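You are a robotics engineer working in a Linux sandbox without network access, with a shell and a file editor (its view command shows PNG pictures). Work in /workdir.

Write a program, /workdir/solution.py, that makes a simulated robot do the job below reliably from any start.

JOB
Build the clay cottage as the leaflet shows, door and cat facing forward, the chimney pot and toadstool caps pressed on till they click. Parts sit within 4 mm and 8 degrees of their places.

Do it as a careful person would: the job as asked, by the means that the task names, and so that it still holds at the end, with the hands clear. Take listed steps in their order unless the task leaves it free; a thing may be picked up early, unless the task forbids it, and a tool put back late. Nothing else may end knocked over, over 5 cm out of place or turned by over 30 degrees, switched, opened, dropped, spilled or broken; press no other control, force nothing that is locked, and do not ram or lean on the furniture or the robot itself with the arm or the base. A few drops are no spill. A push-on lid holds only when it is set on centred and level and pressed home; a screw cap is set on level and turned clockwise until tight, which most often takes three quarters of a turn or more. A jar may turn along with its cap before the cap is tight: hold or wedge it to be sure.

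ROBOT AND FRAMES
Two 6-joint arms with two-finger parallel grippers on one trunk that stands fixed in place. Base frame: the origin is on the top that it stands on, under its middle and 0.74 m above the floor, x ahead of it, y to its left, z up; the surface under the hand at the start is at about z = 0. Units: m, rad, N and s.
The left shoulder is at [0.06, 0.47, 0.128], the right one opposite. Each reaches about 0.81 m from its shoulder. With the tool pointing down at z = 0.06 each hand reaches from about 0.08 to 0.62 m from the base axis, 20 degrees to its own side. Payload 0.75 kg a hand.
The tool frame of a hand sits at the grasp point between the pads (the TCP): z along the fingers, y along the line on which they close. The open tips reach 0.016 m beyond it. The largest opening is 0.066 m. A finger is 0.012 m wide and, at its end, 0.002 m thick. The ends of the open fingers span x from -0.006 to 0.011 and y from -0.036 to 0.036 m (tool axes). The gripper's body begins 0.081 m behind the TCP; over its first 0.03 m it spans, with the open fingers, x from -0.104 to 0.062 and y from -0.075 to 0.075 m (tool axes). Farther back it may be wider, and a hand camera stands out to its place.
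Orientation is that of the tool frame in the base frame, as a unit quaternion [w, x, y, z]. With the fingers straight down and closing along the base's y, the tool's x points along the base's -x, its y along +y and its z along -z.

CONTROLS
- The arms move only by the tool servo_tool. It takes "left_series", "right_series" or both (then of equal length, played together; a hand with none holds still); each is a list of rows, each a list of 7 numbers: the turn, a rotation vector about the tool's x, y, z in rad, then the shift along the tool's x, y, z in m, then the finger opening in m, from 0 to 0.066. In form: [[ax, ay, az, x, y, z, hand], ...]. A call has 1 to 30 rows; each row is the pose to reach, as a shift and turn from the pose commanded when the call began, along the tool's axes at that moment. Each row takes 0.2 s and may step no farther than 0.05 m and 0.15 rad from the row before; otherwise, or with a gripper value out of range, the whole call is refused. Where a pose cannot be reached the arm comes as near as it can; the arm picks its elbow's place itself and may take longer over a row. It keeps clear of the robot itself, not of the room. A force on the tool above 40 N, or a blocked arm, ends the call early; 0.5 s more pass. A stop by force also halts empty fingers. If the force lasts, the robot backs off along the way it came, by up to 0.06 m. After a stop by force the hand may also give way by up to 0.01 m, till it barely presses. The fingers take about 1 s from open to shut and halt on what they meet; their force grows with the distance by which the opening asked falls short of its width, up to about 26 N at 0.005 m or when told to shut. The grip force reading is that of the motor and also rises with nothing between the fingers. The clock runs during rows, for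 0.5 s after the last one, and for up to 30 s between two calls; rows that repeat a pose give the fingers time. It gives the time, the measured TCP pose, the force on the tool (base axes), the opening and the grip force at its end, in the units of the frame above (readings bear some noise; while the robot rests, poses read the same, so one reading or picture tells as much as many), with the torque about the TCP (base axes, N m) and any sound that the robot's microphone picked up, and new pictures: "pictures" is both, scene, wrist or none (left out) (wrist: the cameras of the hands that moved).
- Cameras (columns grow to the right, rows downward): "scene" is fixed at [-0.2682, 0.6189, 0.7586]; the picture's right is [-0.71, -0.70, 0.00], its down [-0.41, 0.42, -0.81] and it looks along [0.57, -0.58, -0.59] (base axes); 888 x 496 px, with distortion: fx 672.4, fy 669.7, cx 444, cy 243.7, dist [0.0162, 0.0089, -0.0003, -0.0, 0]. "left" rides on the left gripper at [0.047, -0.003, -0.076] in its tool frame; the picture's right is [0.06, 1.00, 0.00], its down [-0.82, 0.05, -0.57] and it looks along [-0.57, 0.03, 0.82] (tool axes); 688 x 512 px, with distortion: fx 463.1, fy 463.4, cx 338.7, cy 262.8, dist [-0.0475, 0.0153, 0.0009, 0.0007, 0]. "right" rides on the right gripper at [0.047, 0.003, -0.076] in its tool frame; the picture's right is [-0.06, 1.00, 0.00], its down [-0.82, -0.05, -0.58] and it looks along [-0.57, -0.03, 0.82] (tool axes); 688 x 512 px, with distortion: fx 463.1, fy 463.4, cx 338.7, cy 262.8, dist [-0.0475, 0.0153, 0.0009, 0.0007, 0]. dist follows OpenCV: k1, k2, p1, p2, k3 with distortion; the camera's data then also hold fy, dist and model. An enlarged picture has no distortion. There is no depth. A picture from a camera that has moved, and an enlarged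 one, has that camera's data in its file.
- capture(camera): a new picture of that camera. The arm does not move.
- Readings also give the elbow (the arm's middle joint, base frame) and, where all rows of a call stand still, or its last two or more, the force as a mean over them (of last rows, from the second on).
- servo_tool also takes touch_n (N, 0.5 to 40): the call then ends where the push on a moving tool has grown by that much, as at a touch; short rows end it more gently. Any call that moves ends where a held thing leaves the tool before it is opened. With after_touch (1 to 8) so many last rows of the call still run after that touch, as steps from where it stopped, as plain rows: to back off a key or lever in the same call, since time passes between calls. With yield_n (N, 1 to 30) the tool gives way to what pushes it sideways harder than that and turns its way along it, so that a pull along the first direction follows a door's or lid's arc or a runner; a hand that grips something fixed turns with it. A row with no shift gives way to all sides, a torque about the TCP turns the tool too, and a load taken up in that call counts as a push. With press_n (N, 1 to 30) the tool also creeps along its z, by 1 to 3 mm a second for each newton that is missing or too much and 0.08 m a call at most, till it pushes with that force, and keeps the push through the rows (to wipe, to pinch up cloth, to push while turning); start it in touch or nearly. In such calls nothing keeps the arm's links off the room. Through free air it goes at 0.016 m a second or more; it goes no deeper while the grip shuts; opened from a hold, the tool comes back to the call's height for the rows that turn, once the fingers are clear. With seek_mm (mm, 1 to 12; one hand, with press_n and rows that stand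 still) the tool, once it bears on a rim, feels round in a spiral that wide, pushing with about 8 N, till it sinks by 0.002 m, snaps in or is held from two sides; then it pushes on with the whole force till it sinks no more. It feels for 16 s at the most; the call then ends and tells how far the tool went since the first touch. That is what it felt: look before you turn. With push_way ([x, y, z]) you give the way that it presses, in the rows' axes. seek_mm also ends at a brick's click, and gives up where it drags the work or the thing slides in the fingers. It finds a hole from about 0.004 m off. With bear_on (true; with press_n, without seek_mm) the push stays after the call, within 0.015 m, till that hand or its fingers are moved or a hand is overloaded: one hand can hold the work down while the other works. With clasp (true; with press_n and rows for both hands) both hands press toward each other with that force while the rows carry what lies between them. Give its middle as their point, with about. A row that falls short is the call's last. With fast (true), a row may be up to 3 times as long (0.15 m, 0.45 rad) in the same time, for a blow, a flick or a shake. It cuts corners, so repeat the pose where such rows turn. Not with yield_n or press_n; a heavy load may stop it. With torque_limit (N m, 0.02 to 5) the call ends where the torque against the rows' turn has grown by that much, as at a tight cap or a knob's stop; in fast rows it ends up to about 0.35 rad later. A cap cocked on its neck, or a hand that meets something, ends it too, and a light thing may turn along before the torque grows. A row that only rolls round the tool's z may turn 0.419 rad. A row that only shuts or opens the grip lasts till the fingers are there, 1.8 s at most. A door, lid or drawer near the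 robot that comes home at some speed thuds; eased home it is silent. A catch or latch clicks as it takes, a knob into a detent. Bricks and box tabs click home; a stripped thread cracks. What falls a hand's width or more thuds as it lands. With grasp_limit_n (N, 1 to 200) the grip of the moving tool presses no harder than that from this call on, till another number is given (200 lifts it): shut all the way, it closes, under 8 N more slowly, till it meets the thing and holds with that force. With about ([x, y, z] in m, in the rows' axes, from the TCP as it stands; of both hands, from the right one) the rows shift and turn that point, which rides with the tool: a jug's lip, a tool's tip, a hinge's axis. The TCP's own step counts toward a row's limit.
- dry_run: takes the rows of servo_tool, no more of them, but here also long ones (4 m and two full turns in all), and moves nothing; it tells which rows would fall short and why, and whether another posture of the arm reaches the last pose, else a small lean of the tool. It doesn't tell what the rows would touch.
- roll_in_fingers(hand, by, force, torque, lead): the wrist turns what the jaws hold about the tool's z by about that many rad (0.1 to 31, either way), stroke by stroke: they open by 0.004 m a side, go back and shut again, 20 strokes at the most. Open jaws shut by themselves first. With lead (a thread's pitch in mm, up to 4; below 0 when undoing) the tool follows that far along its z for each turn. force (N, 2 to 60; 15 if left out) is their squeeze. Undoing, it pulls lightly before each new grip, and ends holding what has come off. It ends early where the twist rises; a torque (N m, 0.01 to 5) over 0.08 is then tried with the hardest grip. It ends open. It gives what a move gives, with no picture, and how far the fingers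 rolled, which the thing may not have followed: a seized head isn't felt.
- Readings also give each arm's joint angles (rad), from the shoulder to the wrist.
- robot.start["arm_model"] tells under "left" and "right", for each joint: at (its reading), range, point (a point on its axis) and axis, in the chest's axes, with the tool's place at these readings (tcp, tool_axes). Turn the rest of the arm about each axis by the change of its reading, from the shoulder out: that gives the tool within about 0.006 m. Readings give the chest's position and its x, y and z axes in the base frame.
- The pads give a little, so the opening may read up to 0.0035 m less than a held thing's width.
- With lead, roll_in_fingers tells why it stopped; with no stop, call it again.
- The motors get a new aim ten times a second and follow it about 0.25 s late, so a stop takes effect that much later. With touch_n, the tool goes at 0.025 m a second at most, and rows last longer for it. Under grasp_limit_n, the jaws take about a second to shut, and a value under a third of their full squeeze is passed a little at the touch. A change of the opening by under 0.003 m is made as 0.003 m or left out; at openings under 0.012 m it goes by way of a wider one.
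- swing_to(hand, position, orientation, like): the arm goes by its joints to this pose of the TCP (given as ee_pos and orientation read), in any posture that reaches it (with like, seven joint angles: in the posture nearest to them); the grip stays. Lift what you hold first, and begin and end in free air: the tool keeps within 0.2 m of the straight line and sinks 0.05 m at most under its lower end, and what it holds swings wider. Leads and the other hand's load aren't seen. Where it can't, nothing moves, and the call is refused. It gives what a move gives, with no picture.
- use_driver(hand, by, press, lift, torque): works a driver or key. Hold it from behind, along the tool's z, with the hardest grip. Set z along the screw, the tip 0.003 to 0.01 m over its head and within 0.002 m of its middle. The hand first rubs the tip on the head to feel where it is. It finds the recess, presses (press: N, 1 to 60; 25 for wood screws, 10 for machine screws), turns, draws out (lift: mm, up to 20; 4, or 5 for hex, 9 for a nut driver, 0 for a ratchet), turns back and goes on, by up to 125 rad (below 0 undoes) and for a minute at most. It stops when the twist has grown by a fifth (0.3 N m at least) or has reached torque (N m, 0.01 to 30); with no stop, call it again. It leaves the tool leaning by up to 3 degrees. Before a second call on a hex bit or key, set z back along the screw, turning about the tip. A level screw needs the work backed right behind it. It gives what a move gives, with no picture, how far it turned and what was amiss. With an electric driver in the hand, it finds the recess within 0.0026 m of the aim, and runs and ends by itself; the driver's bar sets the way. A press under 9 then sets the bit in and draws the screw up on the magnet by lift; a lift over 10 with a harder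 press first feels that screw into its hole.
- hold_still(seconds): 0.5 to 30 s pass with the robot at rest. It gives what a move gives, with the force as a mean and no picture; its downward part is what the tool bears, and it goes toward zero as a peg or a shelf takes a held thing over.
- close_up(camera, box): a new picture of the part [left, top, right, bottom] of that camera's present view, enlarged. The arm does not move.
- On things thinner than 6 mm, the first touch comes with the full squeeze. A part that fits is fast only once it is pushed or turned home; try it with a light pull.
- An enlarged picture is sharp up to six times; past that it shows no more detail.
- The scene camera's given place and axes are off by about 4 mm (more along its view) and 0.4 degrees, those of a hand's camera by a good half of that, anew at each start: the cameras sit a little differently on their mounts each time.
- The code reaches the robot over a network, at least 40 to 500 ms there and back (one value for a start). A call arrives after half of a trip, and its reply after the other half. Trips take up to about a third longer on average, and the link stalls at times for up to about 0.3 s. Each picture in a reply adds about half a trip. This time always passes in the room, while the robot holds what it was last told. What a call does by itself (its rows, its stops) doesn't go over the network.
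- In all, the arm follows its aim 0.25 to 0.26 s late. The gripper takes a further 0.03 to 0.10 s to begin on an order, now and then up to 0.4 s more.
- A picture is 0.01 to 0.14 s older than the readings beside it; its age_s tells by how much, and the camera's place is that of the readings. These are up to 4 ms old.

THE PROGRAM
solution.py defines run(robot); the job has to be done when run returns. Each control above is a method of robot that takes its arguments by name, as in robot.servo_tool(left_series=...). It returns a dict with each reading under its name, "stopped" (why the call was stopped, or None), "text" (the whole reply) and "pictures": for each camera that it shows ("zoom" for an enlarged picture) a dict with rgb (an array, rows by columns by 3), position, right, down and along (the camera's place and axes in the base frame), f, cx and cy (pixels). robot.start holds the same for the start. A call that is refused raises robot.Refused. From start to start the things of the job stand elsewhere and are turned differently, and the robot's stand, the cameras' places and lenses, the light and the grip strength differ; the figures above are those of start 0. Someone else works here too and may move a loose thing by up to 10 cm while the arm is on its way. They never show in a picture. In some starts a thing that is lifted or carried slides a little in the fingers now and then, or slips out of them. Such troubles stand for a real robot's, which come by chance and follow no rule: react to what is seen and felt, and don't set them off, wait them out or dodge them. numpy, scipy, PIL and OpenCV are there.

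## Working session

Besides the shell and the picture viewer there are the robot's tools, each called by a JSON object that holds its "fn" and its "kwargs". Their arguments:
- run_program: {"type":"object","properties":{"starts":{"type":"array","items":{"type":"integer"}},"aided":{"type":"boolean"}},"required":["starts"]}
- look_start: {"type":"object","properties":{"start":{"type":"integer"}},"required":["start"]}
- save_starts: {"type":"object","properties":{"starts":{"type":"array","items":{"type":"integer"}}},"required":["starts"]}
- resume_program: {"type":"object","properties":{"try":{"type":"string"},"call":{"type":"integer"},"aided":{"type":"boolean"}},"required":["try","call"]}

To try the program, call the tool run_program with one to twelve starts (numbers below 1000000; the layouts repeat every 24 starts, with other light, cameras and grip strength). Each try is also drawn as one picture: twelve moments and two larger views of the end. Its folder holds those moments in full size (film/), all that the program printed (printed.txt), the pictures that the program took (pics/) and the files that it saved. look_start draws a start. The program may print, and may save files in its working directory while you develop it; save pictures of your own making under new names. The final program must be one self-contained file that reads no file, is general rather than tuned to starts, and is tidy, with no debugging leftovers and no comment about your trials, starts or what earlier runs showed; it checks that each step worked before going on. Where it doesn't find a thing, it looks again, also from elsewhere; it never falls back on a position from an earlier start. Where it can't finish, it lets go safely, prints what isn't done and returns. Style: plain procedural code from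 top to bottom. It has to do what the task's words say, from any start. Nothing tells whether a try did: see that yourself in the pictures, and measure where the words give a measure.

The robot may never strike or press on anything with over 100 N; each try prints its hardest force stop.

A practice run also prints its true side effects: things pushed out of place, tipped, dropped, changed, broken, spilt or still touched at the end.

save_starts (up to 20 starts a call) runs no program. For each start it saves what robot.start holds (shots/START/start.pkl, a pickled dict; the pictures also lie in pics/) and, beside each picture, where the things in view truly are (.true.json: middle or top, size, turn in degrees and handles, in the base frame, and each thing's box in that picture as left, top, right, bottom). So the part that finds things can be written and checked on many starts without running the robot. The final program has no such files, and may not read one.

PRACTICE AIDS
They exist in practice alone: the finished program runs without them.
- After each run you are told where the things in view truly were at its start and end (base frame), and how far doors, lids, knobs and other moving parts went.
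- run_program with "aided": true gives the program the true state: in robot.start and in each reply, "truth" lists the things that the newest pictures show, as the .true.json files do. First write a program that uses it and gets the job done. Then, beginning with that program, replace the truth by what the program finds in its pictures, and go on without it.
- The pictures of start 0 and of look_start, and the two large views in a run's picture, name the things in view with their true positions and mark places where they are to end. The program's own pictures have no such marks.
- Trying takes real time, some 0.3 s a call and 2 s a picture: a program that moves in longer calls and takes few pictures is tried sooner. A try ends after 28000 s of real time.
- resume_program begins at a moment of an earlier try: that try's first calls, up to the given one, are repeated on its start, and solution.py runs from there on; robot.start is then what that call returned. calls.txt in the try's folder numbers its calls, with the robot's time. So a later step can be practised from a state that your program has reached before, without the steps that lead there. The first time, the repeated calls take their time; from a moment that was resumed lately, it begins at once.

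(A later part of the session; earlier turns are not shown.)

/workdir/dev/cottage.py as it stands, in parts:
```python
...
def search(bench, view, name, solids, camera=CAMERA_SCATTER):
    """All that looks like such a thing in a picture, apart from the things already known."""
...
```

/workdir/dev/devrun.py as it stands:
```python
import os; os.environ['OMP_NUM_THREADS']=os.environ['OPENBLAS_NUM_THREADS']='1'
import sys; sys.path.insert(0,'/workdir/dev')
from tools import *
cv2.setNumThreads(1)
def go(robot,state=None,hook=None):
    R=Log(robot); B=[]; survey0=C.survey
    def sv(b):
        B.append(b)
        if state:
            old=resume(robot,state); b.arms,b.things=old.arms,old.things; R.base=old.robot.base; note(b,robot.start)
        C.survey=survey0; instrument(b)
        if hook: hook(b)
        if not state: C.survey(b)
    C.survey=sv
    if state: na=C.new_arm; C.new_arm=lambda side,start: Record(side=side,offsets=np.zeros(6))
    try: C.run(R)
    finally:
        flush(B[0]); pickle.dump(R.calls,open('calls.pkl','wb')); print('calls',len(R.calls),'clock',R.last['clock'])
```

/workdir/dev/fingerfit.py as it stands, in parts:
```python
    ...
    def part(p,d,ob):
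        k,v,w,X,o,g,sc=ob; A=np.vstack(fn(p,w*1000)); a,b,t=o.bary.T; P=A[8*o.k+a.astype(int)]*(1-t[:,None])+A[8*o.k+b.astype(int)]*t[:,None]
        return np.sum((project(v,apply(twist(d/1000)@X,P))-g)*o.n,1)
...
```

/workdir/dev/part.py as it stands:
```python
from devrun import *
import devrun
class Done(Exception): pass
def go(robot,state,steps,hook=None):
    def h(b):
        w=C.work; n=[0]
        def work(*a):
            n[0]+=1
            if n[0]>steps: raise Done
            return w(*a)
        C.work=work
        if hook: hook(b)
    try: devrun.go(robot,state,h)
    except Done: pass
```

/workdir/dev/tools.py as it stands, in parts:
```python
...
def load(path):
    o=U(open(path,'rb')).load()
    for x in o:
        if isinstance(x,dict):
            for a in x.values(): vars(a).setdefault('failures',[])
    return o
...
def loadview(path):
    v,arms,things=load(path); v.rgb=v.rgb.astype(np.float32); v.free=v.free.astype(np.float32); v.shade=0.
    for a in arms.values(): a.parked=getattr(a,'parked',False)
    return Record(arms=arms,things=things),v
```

View /workdir/v/a.png

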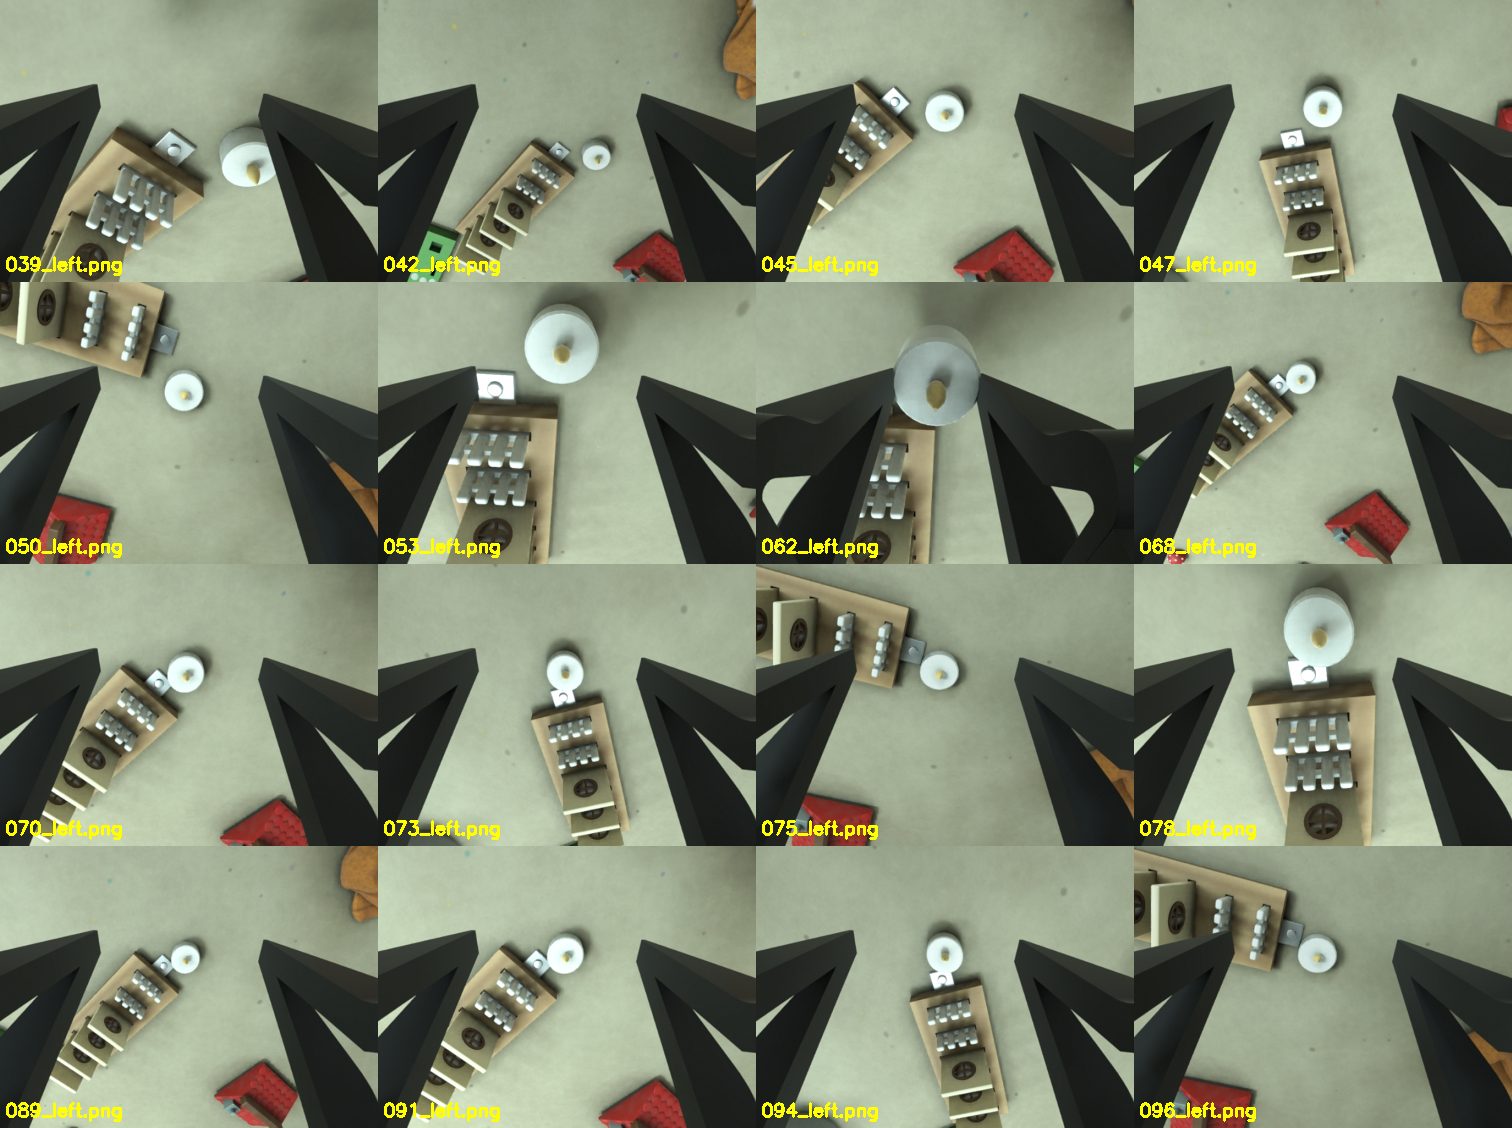

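{"fn": "resume_program", "kwargs": {"try": "039_start117", "call": 48}}

```text
start 117: the program ran to its end; ended at 118 s after 3 calls; force stops 0; side effects: cot light is still touched; picture: runs/041_start117/film.png
truly, at the start (base frame, m): cottage lawn middle [0.188, -0.143, 0.008], turned 104.0 degrees; battery tea light middle [0.229, 0.251, 0.018], turned -87.0 degrees; blue door wall middle [0.265, 0.004, 0.039], turned 0.0 degrees; window wall middle [0.265, 0.039, 0.039], turned 0.0 degrees; window wall middle [0.265, 0.073, 0.039], turned 0.0 degrees; window wall middle [0.265, 0.107, 0.039], turned 0.0 degrees; corner log middle [0.246, -0.346, 0.039], turned -90.0 degrees; corner log middle [0.246, -0.39, 0.039], turned -90.0 degrees; corner log middle [0.294, -0.346, 0.039], turned -90.0 degrees; corner log middle [0.294, -0.39, 0.039], turned -90.0 degrees; cottage roof middle [0.538, 0.144, 0.028], turned 179.0 degrees; toadstool stem middle [0.368, -0.366, 0.023], turned 172.0 degrees; toadstool stem middle [0.419, -0.471, 0.023], turned 179.0 degrees; picket fence middle [0.265, 0.175, 0.024], turned 0.0 degrees; picket fence middle [0.265, 0.141, 0.024], turned 0.0 degrees; cat figure middle [0.167, -0.393, 0.026], turned 67.0 degrees
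truly, at the end (base frame, m): cottage lawn middle [0.188, -0.143, 0.008], turned 104.0 degrees; blue door wall middle [0.265, 0.004, 0.039], turned 0.0 degrees; window wall middle [0.265, 0.039, 0.039], turned 0.0 degrees; window wall middle [0.265, 0.073, 0.039], turned 0.0 degrees; window wall middle [0.265, 0.107, 0.039], turned 0.0 degrees; corner log middle [0.246, -0.346, 0.039], turned -90.0 degrees; corner log middle [0.246, -0.39, 0.039], turned -90.0 degrees; corner log middle [0.294, -0.346, 0.039], turned -90.0 degrees; corner log middle [0.294, -0.39, 0.039], turned -90.0 degrees; cottage roof middle [0.538, 0.144, 0.028], turned 179.0 degrees; toadstool stem middle [0.368, -0.366, 0.023], turned 172.0 degrees; toadstool stem middle [0.419, -0.471, 0.023], turned 179.0 degrees; picket fence middle [0.265, 0.175, 0.024], turned 0.0 degrees; picket fence middle [0.265, 0.141, 0.024], turned 0.0 degrees; cat figure middle [0.167, -0.393, 0.026], turned 67.0 degrees; chimney pot middle [0.385, -0.318, 0.009], turned -116.0 degrees
{'left_ee_pos': [0.3051, 0.2305, 0.0301], 'left_orientation': [0.004, 0.702, 0.713, 0.003], 'left_wrist_force': [2.1, -2.2, 10.0], 'left_mean force': [1.16, -1.29, 5.53], 'left_moment': [0.26, 0.26, -0.02], 'left_grip_width': 0.0343, 'left_gripper_force': 32.7, 'left_elbow': [0.1352, 0.3959, 0.4151]} None
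0.0335 32.8 [1.2, -2.1, 10.0] None
0.0331 32.5 [1.1, -1.9, 8.0] None
0.0331 32.9 [1.9, -2.3, 8.4] None
```

{"fn": "resume_program", "kwargs": {"try": "039_start117", "call": 54}}

```text
start 117: the program ran to its end; ended at 127 s after 3 calls; force stops 0; side effects: none; picture: runs/042_start117/film.png
truly, at the start (base frame, m): cottage lawn middle [0.188, -0.143, 0.008], turned 104.0 degrees; battery tea light middle [0.229, 0.251, 0.018], turned -87.0 degrees; blue door wall middle [0.265, 0.004, 0.039], turned 0.0 degrees; window wall middle [0.265, 0.039, 0.039], turned 0.0 degrees; window wall middle [0.265, 0.073, 0.039], turned 0.0 degrees; window wall middle [0.265, 0.107, 0.039], turned 0.0 degrees; corner log middle [0.246, -0.346, 0.039], turned -90.0 degrees; corner log middle [0.246, -0.39, 0.039], turned -90.0 degrees; corner log middle [0.294, -0.346, 0.039], turned -90.0 degrees; corner log middle [0.294, -0.39, 0.039], turned -90.0 degrees; cottage roof middle [0.538, 0.144, 0.028], turned 179.0 degrees; toadstool stem middle [0.368, -0.366, 0.023], turned 172.0 degrees; toadstool stem middle [0.419, -0.471, 0.023], turned 179.0 degrees; picket fence middle [0.265, 0.175, 0.024], turned 0.0 degrees; picket fence middle [0.265, 0.141, 0.024], turned 0.0 degrees; cat figure middle [0.167, -0.393, 0.026], turned 67.0 degrees
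truly, at the end (base frame, m): cottage lawn middle [0.188, -0.143, 0.008], turned 104.0 degrees; battery tea light middle [0.275, 0.232, 0.018], turned -75.0 degrees; blue door wall middle [0.265, 0.004, 0.039], turned 0.0 degrees; window wall middle [0.265, 0.039, 0.039], turned 0.0 degrees; window wall middle [0.265, 0.073, 0.039], turned 0.0 degrees; window wall middle [0.265, 0.107, 0.039], turned 0.0 degrees; corner log middle [0.246, -0.346, 0.039], turned -90.0 degrees; corner log middle [0.246, -0.39, 0.039], turned -90.0 degrees; corner log middle [0.294, -0.346, 0.039], turned -90.0 degrees; corner log middle [0.294, -0.39, 0.039], turned -90.0 degrees; cottage roof middle [0.538, 0.144, 0.028], turned 179.0 degrees; toadstool stem middle [0.368, -0.366, 0.023], turned 172.0 degrees; toadstool stem middle [0.419, -0.471, 0.023], turned 179.0 degrees; picket fence middle [0.265, 0.175, 0.024], turned 0.0 degrees; picket fence middle [0.265, 0.141, 0.024], turned 0.0 degrees; cat figure middle [0.167, -0.393, 0.026], turned 67.0 degrees
{'left_ee_pos': [0.304, 0.2326, 0.1036], 'left_orientation': [0.004, 0.703, 0.711, 0.006], 'left_wrist_force': [2.3, -1.8, 1.9], 'left_mean force': [1.38, -1.06, 0.56], 'left_moment': [0.15, 0.18, 0.0], 'left_grip_width': 0.0659, 'left_gripper_force': 0.0, 'left_elbow': [0.1062, 0.4239, 0.4271]} None
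0.0659 0.1 [1.3, -1.4, 1.8] None
0.0659 0.1 [1.1, -1.1, 0.1] None
0.0659 0.0 [1.8, -1.4, 0.7] None
```

{"fn": "resume_program", "kwargs": {"try": "039_start117", "call": 69}}

```text
start 117: the program ran to its end; ended at 172 s after 3 calls; force stops 0; side effects: cot light broken; cot light is still touched; picture: runs/043_start117/film.png
truly, at the start (base frame, m): cottage lawn middle [0.188, -0.143, 0.008], turned 104.0 degrees; battery tea light middle [0.229, 0.251, 0.018], turned -87.0 degrees; blue door wall middle [0.265, 0.004, 0.039], turned 0.0 degrees; window wall middle [0.265, 0.039, 0.039], turned 0.0 degrees; window wall middle [0.265, 0.073, 0.039], turned 0.0 degrees; window wall middle [0.265, 0.107, 0.039], turned 0.0 degrees; corner log middle [0.246, -0.346, 0.039], turned -90.0 degrees; corner log middle [0.246, -0.39, 0.039], turned -90.0 degrees; corner log middle [0.294, -0.346, 0.039], turned -90.0 degrees; corner log middle [0.294, -0.39, 0.039], turned -90.0 degrees; cottage roof middle [0.538, 0.144, 0.028], turned 179.0 degrees; toadstool stem middle [0.368, -0.366, 0.023], turned 172.0 degrees; toadstool stem middle [0.419, -0.471, 0.023], turned 179.0 degrees; picket fence middle [0.265, 0.175, 0.024], turned 0.0 degrees; picket fence middle [0.265, 0.141, 0.024], turned 0.0 degrees; cat figure middle [0.167, -0.393, 0.026], turned 67.0 degrees
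truly, at the end (base frame, m): cottage lawn middle [0.188, -0.143, 0.008], turned 104.0 degrees; battery tea light middle [0.276, 0.232, 0.018], turned -75.0 degrees; blue door wall middle [0.265, 0.004, 0.039], turned 0.0 degrees; window wall middle [0.265, 0.039, 0.039], turned 0.0 degrees; window wall middle [0.265, 0.073, 0.039], turned 0.0 degrees; window wall middle [0.265, 0.107, 0.039], turned 0.0 degrees; corner log middle [0.246, -0.346, 0.039], turned -90.0 degrees; corner log middle [0.246, -0.39, 0.039], turned -90.0 degrees; corner log middle [0.294, -0.346, 0.039], turned -90.0 degrees; corner log middle [0.294, -0.39, 0.039], turned -90.0 degrees; cottage roof middle [0.538, 0.144, 0.028], turned 179.0 degrees; toadstool stem middle [0.368, -0.366, 0.023], turned 172.0 degrees; toadstool stem middle [0.419, -0.471, 0.023], turned 179.0 degrees; picket fence middle [0.265, 0.175, 0.024], turned 0.0 degrees; picket fence middle [0.265, 0.141, 0.024], turned 0.0 degrees; cat figure middle [0.167, -0.393, 0.026], turned 67.0 degrees
{'left_ee_pos': [0.2749, 0.2266, 0.0261], 'left_orientation': [0.003, 0.758, 0.652, 0.003], 'left_wrist_force': [0.0, 0.0, 5.2], 'left_mean force': [0.4, -0.52, 3.49], 'left_moment': [-0.05, -0.02, -0.03], 'left_grip_width': 0.0335, 'left_gripper_force': 32.9, 'left_elbow': [0.1222, 0.3989, 0.4191]} None
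0.0331 32.8 [-1.0, 0.5, 5.7] None
0.0331 32.5 [-1.0, 0.7, 4.1] None
0.0331 32.9 [-0.2, 0.3, 4.9] None
```

```bash
cd /workdir; cat > solution.py <<'EOF'
def run(robot):
    s=robot.start
    print(s['left_ee_pos'],s['left_grip_width'])
    for f in (8,12,16,20,24,28,200):
        r=robot.servo_tool(left_series=[[0,0,0,0,0,0,0]]*6,grasp_limit_n=f)
        a=r['left_grip_width']
        r=robot.hold_still(seconds=2)
        print(f,a,r['left_grip_width'], r['left_gripper_force'], r['left_ee_pos'], r.get('left_mean force'), r.get('heard'))
EOF
python3 - <<'EOF'
import pickle,glob,os,re
for run in ('035_start75','034_start64','033_start62','038_start79'):
    calls=pickle.load(open('/workdir/runs/%s/calls.pkl'%run,'rb')); out=[]
    for i,(n,k,r) in enumerate(calls[:140]):
        for side in ('left','right'):
            s=k.get(side+'_series')
            if s and s[-1][6]==0 and 'clock' in r and (0.02<r[side+'_grip_width']<0.039 or r[side+'_grip_width']<0.002): out.append('%d%s:%.1f'%(i+1,side[0],r[side+'_grip_width']*1e3))
    print(run,' '.join(out))
import cv2,numpy as np
a=cv2.imread('/workdir/runs/039_start117/pics/062_left.png')[:330,180:500]
ims=[a]
for run in ('038_start79','038_start87','035_start75'):
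    log=open('/workdir/runs/%s/log.txt'%run).read().split('\n')
    i=next(i for i,l in enumerate(log) if 'load light' in l); n=int(re.search(r'#(\d+)',log[i-1]).group(1)); print(run,log[i-1],log[i])
    import sys; sys.path.insert(0,'/workdir/dev'); from tools import *
    b,v=loadview('/workdir/runs/%s/ov/%d.pkl'%(run,n)); ims.append(v.rgb.astype(np.uint8)[:330,180:500,::-1])
cv2.imwrite('/workdir/v/a.png',cv2.resize(np.hstack(ims),None,fx=1.25,fy=1.25))
EOF
```

```text
035_start75 37l:34.6 38l:34.2 39l:34.2 40l:34.2 44l:34.2 45l:34.2 46l:34.2 47l:34.2 48l:34.2 49l:34.2 50l:34.2 63r:34.2 64r:34.2 65r:34.2 66r:34.2 68r:34.2 69r:34.2 70r:34.2 71r:34.2 72r:34.2 73r:33.8 74r:33.8 75r:33.8 76r:33.8 77r:33.8
034_start64 44l:35.2 45l:35.2 46l:35.2 47l:35.2 51l:35.2 52l:35.2 53l:35.2 54l:35.2 55l:35.2 56l:35.2 57l:35.2 71r:34.9 72r:34.7 73r:34.7 74r:34.7 76r:34.7 77r:34.7 78r:34.7 79r:34.7 80r:34.7 81r:34.7 82r:34.7 83r:34.7 84r:34.7 85r:34.7
033_start62 37l:35.0 38l:35.0 39l:35.0 40l:35.0 42l:35.0 43l:35.0 44l:35.0 45l:35.0 46l:35.0 47l:35.0 48l:35.0 61r:34.7 62r:34.4 63r:34.4 64r:34.4 66r:34.4 67r:34.4 68r:34.4 69r:34.4 70r:34.4 71r:34.4 72r:34.3 73r:34.3 74r:34.3 75r:34.3
038_start79 37l:35.8 38l:35.8 39l:35.8 40l:35.8 44l:35.8 45l:35.8 46l:35.8 47l:35.8 48l:35.8 49l:35.8 50l:35.8 51l:35.8 52l:35.8 53l:35.8
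038_start79    snap #40 left     load light True w35.8 | 0.33 [1.1 0.2 0.6] [ 0. -0. -0.] | 0.35 [1.3 0.2 0.5] [ 0.  0. -0.]Traceback (most recent call last):
  File "<stdin>", line 16, in <module>
  File "/workdir/dev/tools.py", line 125, in loadview
    v,arms,things=load(path); v.rgb=v.rgb.astype(np.float32); v.free=v.free.astype(np.float32); v.shade=0.
                  ~~~~^^^^^^
  File "/workdir/dev/tools.py", line 112, in load
    o=U(open(path,'rb')).load()
        ~~~~^^^^^^^^^^^
FileNotFoundError: [Errno 2] No such file or directory: '/workdir/runs/<function run at 0x7f1badaec220>/ov/40.pkl'
```

{"fn": "resume_program", "kwargs": {"try": "039_start117", "call": 47}}

```text
start 117: the program ran to its end; ended at 145 s after 14 calls; force stops 0; side effects: cot light is still touched; picture: runs/044_start117/film.png
truly, at the start (base frame, m): cottage lawn middle [0.188, -0.143, 0.008], turned 104.0 degrees; battery tea light middle [0.229, 0.251, 0.018], turned -87.0 degrees; blue door wall middle [0.265, 0.004, 0.039], turned 0.0 degrees; window wall middle [0.265, 0.039, 0.039], turned 0.0 degrees; window wall middle [0.265, 0.073, 0.039], turned 0.0 degrees; window wall middle [0.265, 0.107, 0.039], turned 0.0 degrees; corner log middle [0.246, -0.346, 0.039], turned -90.0 degrees; corner log middle [0.246, -0.39, 0.039], turned -90.0 degrees; corner log middle [0.294, -0.346, 0.039], turned -90.0 degrees; corner log middle [0.294, -0.39, 0.039], turned -90.0 degrees; cottage roof middle [0.538, 0.144, 0.028], turned 179.0 degrees; toadstool stem middle [0.368, -0.366, 0.023], turned 172.0 degrees; toadstool stem middle [0.419, -0.471, 0.023], turned 179.0 degrees; picket fence middle [0.265, 0.175, 0.024], turned 0.0 degrees; picket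 fence middle [0.265, 0.141, 0.024], turned 0.0 degrees; cat figure middle [0.167, -0.393, 0.026], turned 67.0 degrees
truly, at the end (base frame, m): cottage lawn middle [0.188, -0.143, 0.008], turned 104.0 degrees; blue door wall middle [0.265, 0.004, 0.039], turned 0.0 degrees; window wall middle [0.265, 0.039, 0.039], turned 0.0 degrees; window wall middle [0.265, 0.073, 0.039], turned 0.0 degrees; window wall middle [0.265, 0.107, 0.039], turned 0.0 degrees; corner log middle [0.246, -0.346, 0.039], turned -90.0 degrees; corner log middle [0.246, -0.39, 0.039], turned -90.0 degrees; corner log middle [0.294, -0.346, 0.039], turned -90.0 degrees; corner log middle [0.294, -0.39, 0.039], turned -90.0 degrees; cottage roof middle [0.538, 0.144, 0.028], turned 179.0 degrees; toadstool stem middle [0.368, -0.366, 0.023], turned 172.0 degrees; toadstool stem middle [0.419, -0.471, 0.023], turned 179.0 degrees; picket fence middle [0.265, 0.175, 0.024], turned 0.0 degrees; picket fence middle [0.265, 0.141, 0.024], turned 0.0 degrees; cat figure middle [0.167, -0.393, 0.026], turned 67.0 degrees; chimney pot middle [0.385, -0.318, 0.009], turned -116.0 degrees
[0.3048, 0.2306, 0.0303] 0.0499
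8 0.0371 0.0371 6.4 [0.3047, 0.2307, 0.0294] [1.33, -2.21, 6.52] None
12 0.0367 0.0367 9.6 [0.3046, 0.2309, 0.0294] [0.4, -1.04, 5.29] None
16 0.0363 0.0363 15.1 [0.3046, 0.2312, 0.0293] [0.54, -1.02, 5.17] None
20 0.0363 0.0363 18.6 [0.3046, 0.2312, 0.0293] [0.33, -1.14, 4.95] None
24 0.0363 0.0363 19.2 [0.3046, 0.2312, 0.0292] [0.14, -0.83, 4.89] None
28 0.0359 0.0359 25.8 [0.3046, 0.2313, 0.0292] [0.49, -1.17, 5.44] None
200 0.0347 0.0347 29.2 [0.3046, 0.2313, 0.0292] [0.56, -1.16, 5.15] None
```

View /workdir/v/a.png

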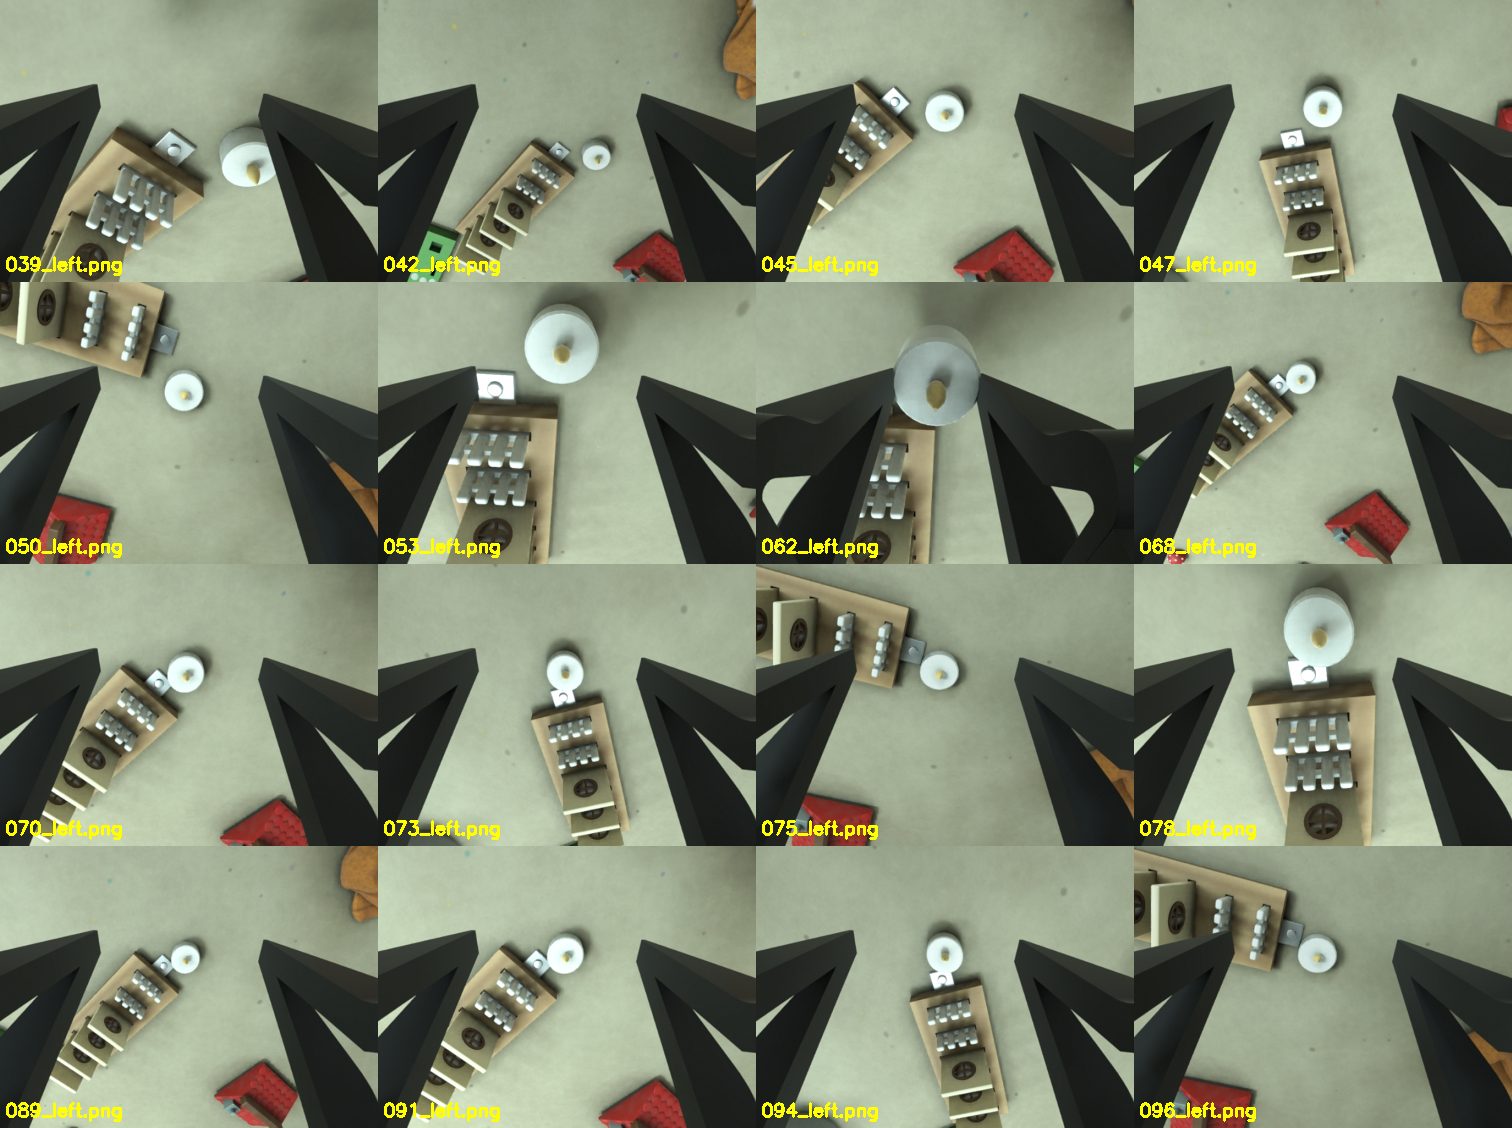

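```bash
cd /workdir; python3 - <<'EOF'
import pickle,glob,os,re,collections
import numpy as np
data=collections.defaultdict(list)
for d in sorted(glob.glob('/workdir/runs/03[3458]_start*')):
    calls=pickle.load(open(d+'/calls.pkl','rb')); log=open(d+'/log.txt').read()
    for m in re.finditer(r'^  pick (\w+) #(\d+)',log,re.M):
        name,n=m.group(1),int(m.group(2))
        for i in range(n,min(n+22,len(calls))):
            nm,k,r=calls[i]; side=[s for s in('left','right') if k.get(s+'_series') and k[s+'_series'][-1][6]==0]
            if side and 'clock' in r:
                s=side[0]; r2=calls[i+2][2]
                if 'clock' in r2: data[name].append((r2[s+'_gripper_force'],r2[s+'_grip_width']*1e3,os.path.basename(d)))
                break
for name,v in data.items():
    a=np.array([x[:2] for x in v]); med=np.median(a[:,1]); near=abs(a[:,1]-med)<5; b=a[near]
    print('%-6s n=%d med %.1f'%(name,len(a),med),' | '.join('F%d-%d: %.1f/%.1f/%.1f'%(lo,hi,*np.percentile(b[(b[:,0]>=lo)&(b[:,0]<hi),1],[0,50,100])) for lo,hi in((0,27),(27,31),(31,40)) if ((b[:,0]>=lo)&(b[:,0]<hi)).any()), 'lowest',[(round(x[1],1),x[2][-7:]) for x in sorted([x for x in v if abs(x[1]-med)<5],key=lambda x:x[1])[:3]])
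EOF
python3 - <<'EOF'
import cv2,glob,numpy as np,os,json
fs=sorted(glob.glob('/workdir/runs/039_start90/pics/*_right.png'))
print(len(fs),[os.path.basename(f)[:3] for f in fs])
ims=[]
for f in fs:
    j=json.load(open(f[:-4]+'.json')); R=np.array([j['right'],j['down'],j['along']]); im=cv2.imread(f)
    row=[]
    for P in ([0.44,-0.302,0.023],[0.194,-0.466,0.023]):
        p=R@(np.array(P)-j['position']); u=p[:2]/p[2]*j['f']+[j['cx'],j['cy']]
        if p[2]>0 and 20<u[0]<668 and 20<u[1]<492:
            c=cv2.getRectSubPix(im,(120,120),tuple(map(float,u))); c=cv2.resize(c,None,fx=1.6,fy=1.6,interpolation=cv2.INTER_CUBIC); cv2.putText(c,os.path.basename(f)[:3]+(' A' if P[0]>.3 else ' B'),(3,185),0,.5,(0,255,255),1); ims.append(c)
ims=ims[:32]
while len(ims)%8: ims.append(ims[0]*0)
cv2.imwrite('/workdir/v/a.png',np.vstack([np.hstack(ims[i:i+8]) for i in range(0,len(ims),8)]))
EOF
```

```text
light  n=59 med 35.8 F0-27: 35.7/36.0/36.0 | F27-31: 35.2/35.8/36.0 | F31-40: 34.2/35.8/36.0 lowest [(34.2, 'start75'), (34.2, 'start75'), (34.4, 'start62')]
log    n=144 med 12.5 F0-27: 12.5/12.6/12.8 | F27-31: 12.4/12.6/12.7 | F31-40: 12.4/12.5/12.6 lowest [(12.4, 'start60'), (12.4, 'start60'), (12.4, 'start60')]
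door   n=43 med 7.3 F0-27: 7.4/7.4/7.6 | F27-31: 7.3/7.3/7.5 | F31-40: 7.2/7.3/7.5 lowest [(7.2, 'start57'), (7.2, 'start58'), (7.2, 'start75')]
wall   n=155 med 4.8 F0-27: 4.8/4.8/5.0 | F27-31: 4.8/5.0/5.0 | F31-40: 4.7/4.8/5.0 lowest [(4.7, 'start75'), (4.7, 'start75'), (4.7, 'start75')]
roof   n=52 med 11.5 F0-27: 11.4/11.5/11.6 | F27-31: 11.4/11.5/11.6 | F31-40: 11.3/11.4/11.5 lowest [(11.3, 'start59'), (11.3, 'start59'), (11.3, 'start60')]
pot    n=47 med 17.2 F0-27: 17.1/17.2/17.4 | F27-31: 17.0/17.2/17.4 | F31-40: 16.8/17.2/17.5 lowest [(16.8, 'start72'), (16.8, 'start86'), (16.9, 'start77')]
stem   n=70 med 12.6 F0-27: 12.4/12.6/12.7 | F27-31: 12.4/12.6/12.7 | F31-40: 12.2/12.6/12.7 lowest [(12.2, 'start72'), (12.4, 'start56'), (12.4, 'start60')]
cap    n=71 med 30.5 F0-27: 30.0/30.4/30.9 | F27-31: 30.0/30.6/31.0 | F31-40: 29.7/30.5/31.0 lowest [(29.7, 'start67'), (30.0, 'start69'), (30.0, 'start74')]
cat    n=42 med 18.5 F0-27: 17.5/18.6/18.8 | F27-31: 17.5/18.5/18.6 | F31-40: 18.4/18.5/18.6 lowest [(17.5, 'start69'), (17.5, 'start93'), (18.4, 'start64')]
fence  n=94 med 43.2 F0-27: 43.2/43.2/43.2 | F27-31: 43.0/43.2/43.2 | F31-40: 43.0/43.1/43.2 lowest [(43.0, 'start59'), (43.0, 'start59'), (43.0, 'start59')]
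28 ['000', '015', '018', '020', '023', '025', '028', '030', '033', '035', '040', '042', '044', '047', '049', '052', '054', '057', '059', '077', '079', '081', '084', '086', '088', '091', '093', '095']
```

View /workdir/v/a.png

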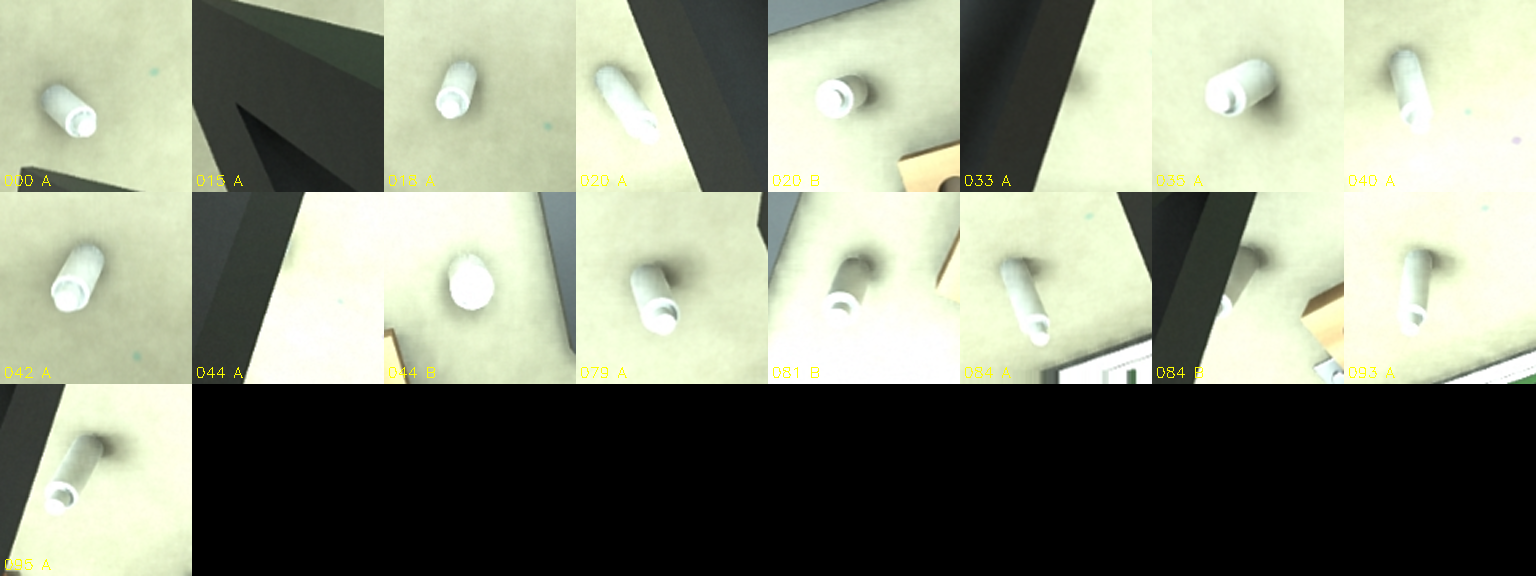

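```bash
cd /workdir; cat > dev/stub_survey.py <<'EOF'
import sys; sys.path.insert(0,'/workdir/dev')
import part
def run(robot): part.go(robot,None,0)
EOF
cp dev/stub_survey.py solution.py; python3 - <<'EOF'
import cv2,numpy as np
ims=[cv2.resize(cv2.imread('/workdir/runs/039_start90/pics/%s.png'%n),None,fx=.7,fy=.7,interpolation=cv2.INTER_AREA) for n in ('015_right','020_right','023_right','044_right','081_right','004_left')]
cv2.imwrite('/workdir/v/a.png',np.vstack([np.hstack(ims[:3]),np.hstack(ims[3:])]))
EOF
cat runs/039_start90/pics/020_right.json
```

```text
{"position": [0.1844, -0.4022, 0.3212], "right": [0.3093, 0.9507, -0.0227], "down": [0.9188, -0.2926, 0.2647], "along": [0.245, -0.1028, -0.9641], "f": 463.1, "cx": 338.7, "cy": 262.8, "fy": 463.4, "dist": [-0.0475, 0.0153, 0.0009, 0.0007, 0], "model": "radial", "age_s": 0.015}
```

View /workdir/v/a.png

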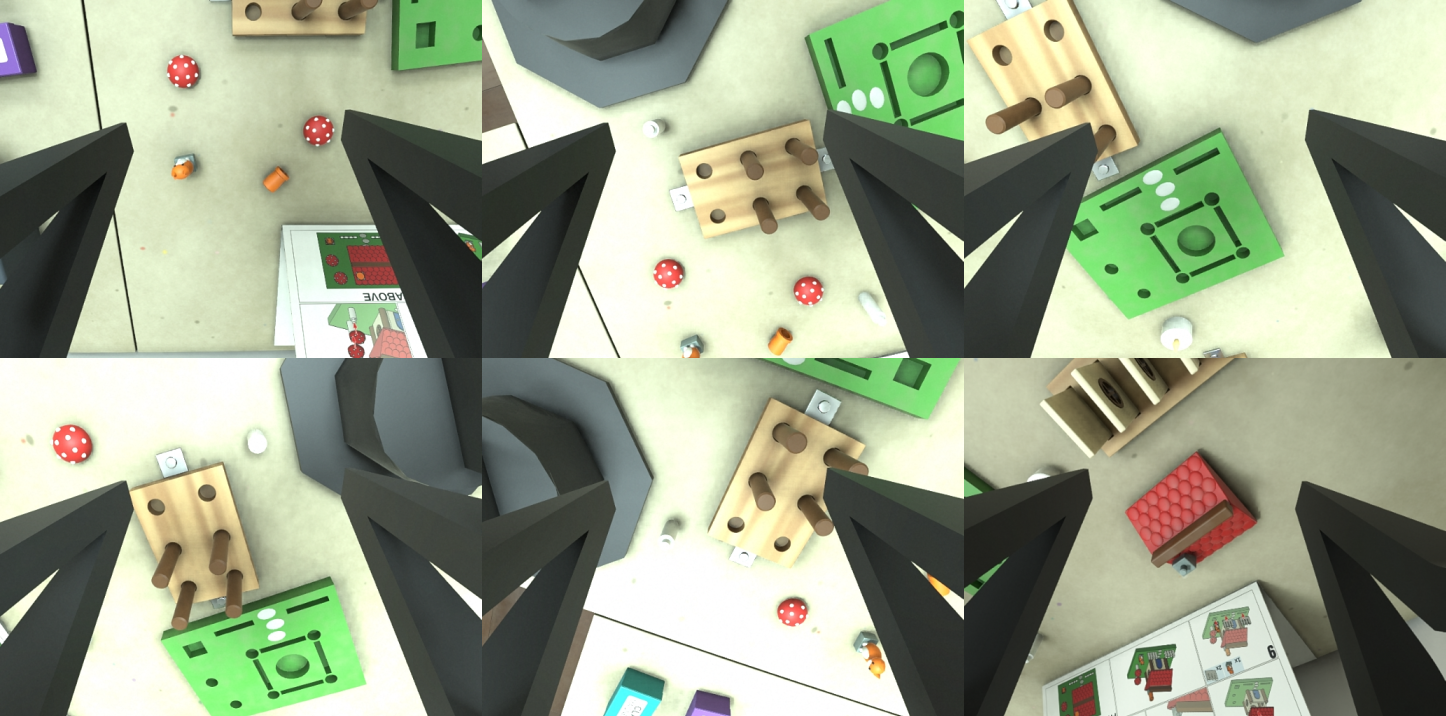

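{"fn": "run_program", "kwargs": {"starts": [90]}}

```text
start 90: the program ran to its end; ended at 152 s after 90 calls; force stops 0; side effects: none; picture: runs/045_start90/film.png
truly, at the start (base frame, m): cottage lawn middle [0.242, -0.224, 0.008], turned 7.0 degrees; battery tea light middle [0.29, -0.088, 0.018], turned -15.0 degrees; blue door wall middle [0.265, 0.004, 0.039], turned 0.0 degrees; window wall middle [0.265, 0.039, 0.039], turned 0.0 degrees; window wall middle [0.265, 0.073, 0.039], turned 0.0 degrees; window wall middle [0.265, 0.107, 0.039], turned 0.0 degrees; corner log middle [0.246, -0.346, 0.039], turned -90.0 degrees; corner log middle [0.246, -0.39, 0.039], turned -90.0 degrees; corner log middle [0.294, -0.346, 0.039], turned -90.0 degrees; corner log middle [0.294, -0.39, 0.039], turned -90.0 degrees; cottage roof middle [0.408, 0.013, 0.028], turned -86.0 degrees; toadstool stem middle [0.44, -0.302, 0.023], turned 8.0 degrees; toadstool stem middle [0.194, -0.466, 0.023], turned 15.0 degrees; picket fence middle [0.265, 0.175, 0.024], turned 0.0 degrees; picket fence middle [0.265, 0.141, 0.024], turned 0.0 degrees; cat figure middle [0.445, -0.508, 0.026], turned -80.0 degrees
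truly, at the end (base frame, m): cottage lawn middle [0.242, -0.224, 0.008], turned 7.0 degrees; battery tea light middle [0.29, -0.088, 0.018], turned -15.0 degrees; blue door wall middle [0.265, 0.004, 0.039], turned 0.0 degrees; window wall middle [0.265, 0.039, 0.039], turned 0.0 degrees; window wall middle [0.265, 0.073, 0.039], turned 0.0 degrees; window wall middle [0.265, 0.107, 0.039], turned 0.0 degrees; corner log middle [0.246, -0.346, 0.039], turned -90.0 degrees; corner log middle [0.246, -0.39, 0.039], turned -90.0 degrees; corner log middle [0.294, -0.346, 0.039], turned -90.0 degrees; corner log middle [0.294, -0.39, 0.039], turned -90.0 degrees; cottage roof middle [0.408, 0.013, 0.028], turned -86.0 degrees; toadstool stem middle [0.44, -0.302, 0.023], turned 8.0 degrees; toadstool stem middle [0.194, -0.466, 0.023], turned 15.0 degrees; picket fence middle [0.265, 0.175, 0.024], turned 0.0 degrees; picket fence middle [0.265, 0.141, 0.024], turned 0.0 degrees; cat figure middle [0.445, -0.508, 0.026], turned -80.0 degrees
Stopping, because not found: stem
Not done: door, wall, wall, wall, fence, fence, log, log, log, log, roof, cap, cap, cat, pot, light, stem, stem
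calls 90 clock 151.9
```

```bash
cd /workdir; python3 - <<'EOF'
import cv2,glob,numpy as np,os
seen={}
for d in sorted(glob.glob('/workdir/runs/0[2-4]*_start*')):
    s=int(d.split('start')[1])
    if not os.path.exists(d+'/pics/000_right.png') or len(glob.glob(d+'/pics/*.png'))<18 or s in seen: continue
    r=[]
    for side in('left','right'):
        fs=sorted(glob.glob(d+'/pics/0[0-3]*_%s.png'%side))[1:6]
        ims=[cv2.imread(f) for f in fs]
        if ims: r.append((np.mean([(im[...,1]>248).mean() for im in ims]),np.mean([np.percentile(im[...,1],70) for im in ims])))
    if len(r)==2: seen[s]=r
rows=sorted([(v[k][1],v[k][0],s,'LR'[k]) for s,v in seen.items() for k in(0,1)])
print(len(rows)); print('dark',[(round(a),s,k) for a,b,s,k in rows[:8]]); print('median',rows[len(rows)//2][0]); print('bright',[(round(a),round(b,2),s,k) for a,b,s,k in rows[-14:]])
EOF
sed -n 15,21p runs/045_start90/calls.txt; cat > solution.py <<'EOF'
import cv2, numpy as np
def run(robot):
    ims=[robot.capture(camera='right')['pictures']['right']['rgb']]
    for box in ([172,0,516,256],[160,130,360,280],[0,0,688,512]):
        ims.append(robot.close_up(camera='right',box=box)['pictures']['zoom']['rgb'])
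    ims.append(robot.capture(camera='scene')['pictures']['scene']['rgb'])
    ims.append(robot.close_up(camera='scene',box=[440,60,680,200])['pictures']['zoom']['rgb'])
    print([im.shape for im in ims])
    ims=[cv2.resize(im,(480,358),interpolation=cv2.INTER_AREA) for im in ims]
    cv2.imwrite('/workdir/v/a.png',np.vstack([np.hstack(ims[:3]),np.hstack(ims[3:])])[:,:,::-1])
EOF
```

```text
164
dark [(136, 53, 'R'), (138, 55, 'R'), (141, 92, 'L'), (143, 76, 'R'), (146, 99, 'R'), (147, 61, 'L'), (148, 87, 'L'), (148, 48, 'L')]
median 167.6
bright [(187, np.float64(0.0), 95, 'R'), (187, np.float64(0.03), 75, 'L'), (187, np.float64(0.04), 82, 'L'), (188, np.float64(0.01), 22, 'L'), (189, np.float64(0.01), 100, 'L'), (189, np.float64(0.01), 6, 'R'), (191, np.float64(0.01), 66, 'R'), (192, np.float64(0.05), 73, 'L'), (192, np.float64(0.01), 56, 'L'), (193, np.float64(0.03), 29, 'L'), (200, np.float64(0.01), 62, 'R'), (214, np.float64(0.03), 83, 'R'), (235, np.float64(0.19), 90, 'R'), (244, np.float64(0.28), 0, 'L')]
15 19.3 s servo_tool
16 20.9 s swing_to
17 21.9 s servo_tool
18 23.6 s swing_to
19 24.5 s servo_tool
20 26.3 s swing_to
21 27.2 s servo_tool
```

{"fn": "resume_program", "kwargs": {"try": "045_start90", "call": 17}}

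```text
start 90: the program ran to its end; ended at 24 s after 6 calls; force stops 0; side effects: none; picture: runs/046_start90/film.png
truly, at the start (base frame, m): cottage lawn middle [0.242, -0.224, 0.008], turned 7.0 degrees; battery tea light middle [0.29, -0.088, 0.018], turned -15.0 degrees; blue door wall middle [0.265, 0.004, 0.039], turned 0.0 degrees; window wall middle [0.265, 0.039, 0.039], turned 0.0 degrees; window wall middle [0.265, 0.073, 0.039], turned 0.0 degrees; window wall middle [0.265, 0.107, 0.039], turned 0.0 degrees; corner log middle [0.246, -0.346, 0.039], turned -90.0 degrees; corner log middle [0.246, -0.39, 0.039], turned -90.0 degrees; corner log middle [0.294, -0.346, 0.039], turned -90.0 degrees; corner log middle [0.294, -0.39, 0.039], turned -90.0 degrees; cottage roof middle [0.408, 0.013, 0.028], turned -86.0 degrees; toadstool stem middle [0.44, -0.302, 0.023], turned 8.0 degrees; toadstool stem middle [0.194, -0.466, 0.023], turned 15.0 degrees; picket fence middle [0.265, 0.175, 0.024], turned 0.0 degrees; picket fence middle [0.265, 0.141, 0.024], turned 0.0 degrees; cat figure middle [0.445, -0.508, 0.026], turned -80.0 degrees
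truly, at the end (base frame, m): cottage lawn middle [0.242, -0.224, 0.008], turned 7.0 degrees; battery tea light middle [0.29, -0.088, 0.018], turned -15.0 degrees; blue door wall middle [0.265, 0.004, 0.039], turned 0.0 degrees; window wall middle [0.265, 0.039, 0.039], turned 0.0 degrees; window wall middle [0.265, 0.073, 0.039], turned 0.0 degrees; window wall middle [0.265, 0.107, 0.039], turned 0.0 degrees; corner log middle [0.246, -0.346, 0.039], turned -90.0 degrees; corner log middle [0.246, -0.39, 0.039], turned -90.0 degrees; corner log middle [0.294, -0.346, 0.039], turned -90.0 degrees; corner log middle [0.294, -0.39, 0.039], turned -90.0 degrees; cottage roof middle [0.408, 0.013, 0.028], turned -86.0 degrees; toadstool stem middle [0.44, -0.302, 0.023], turned 8.0 degrees; toadstool stem middle [0.194, -0.466, 0.023], turned 15.0 degrees; picket fence middle [0.265, 0.175, 0.024], turned 0.0 degrees; picket fence middle [0.265, 0.141, 0.024], turned 0.0 degrees; cat figure middle [0.445, -0.508, 0.026], turned -80.0 degrees
[(512, 688, 3), (510, 688, 3), (510, 688, 3), (510, 688, 3), (496, 888, 3), (498, 888, 3)]
```

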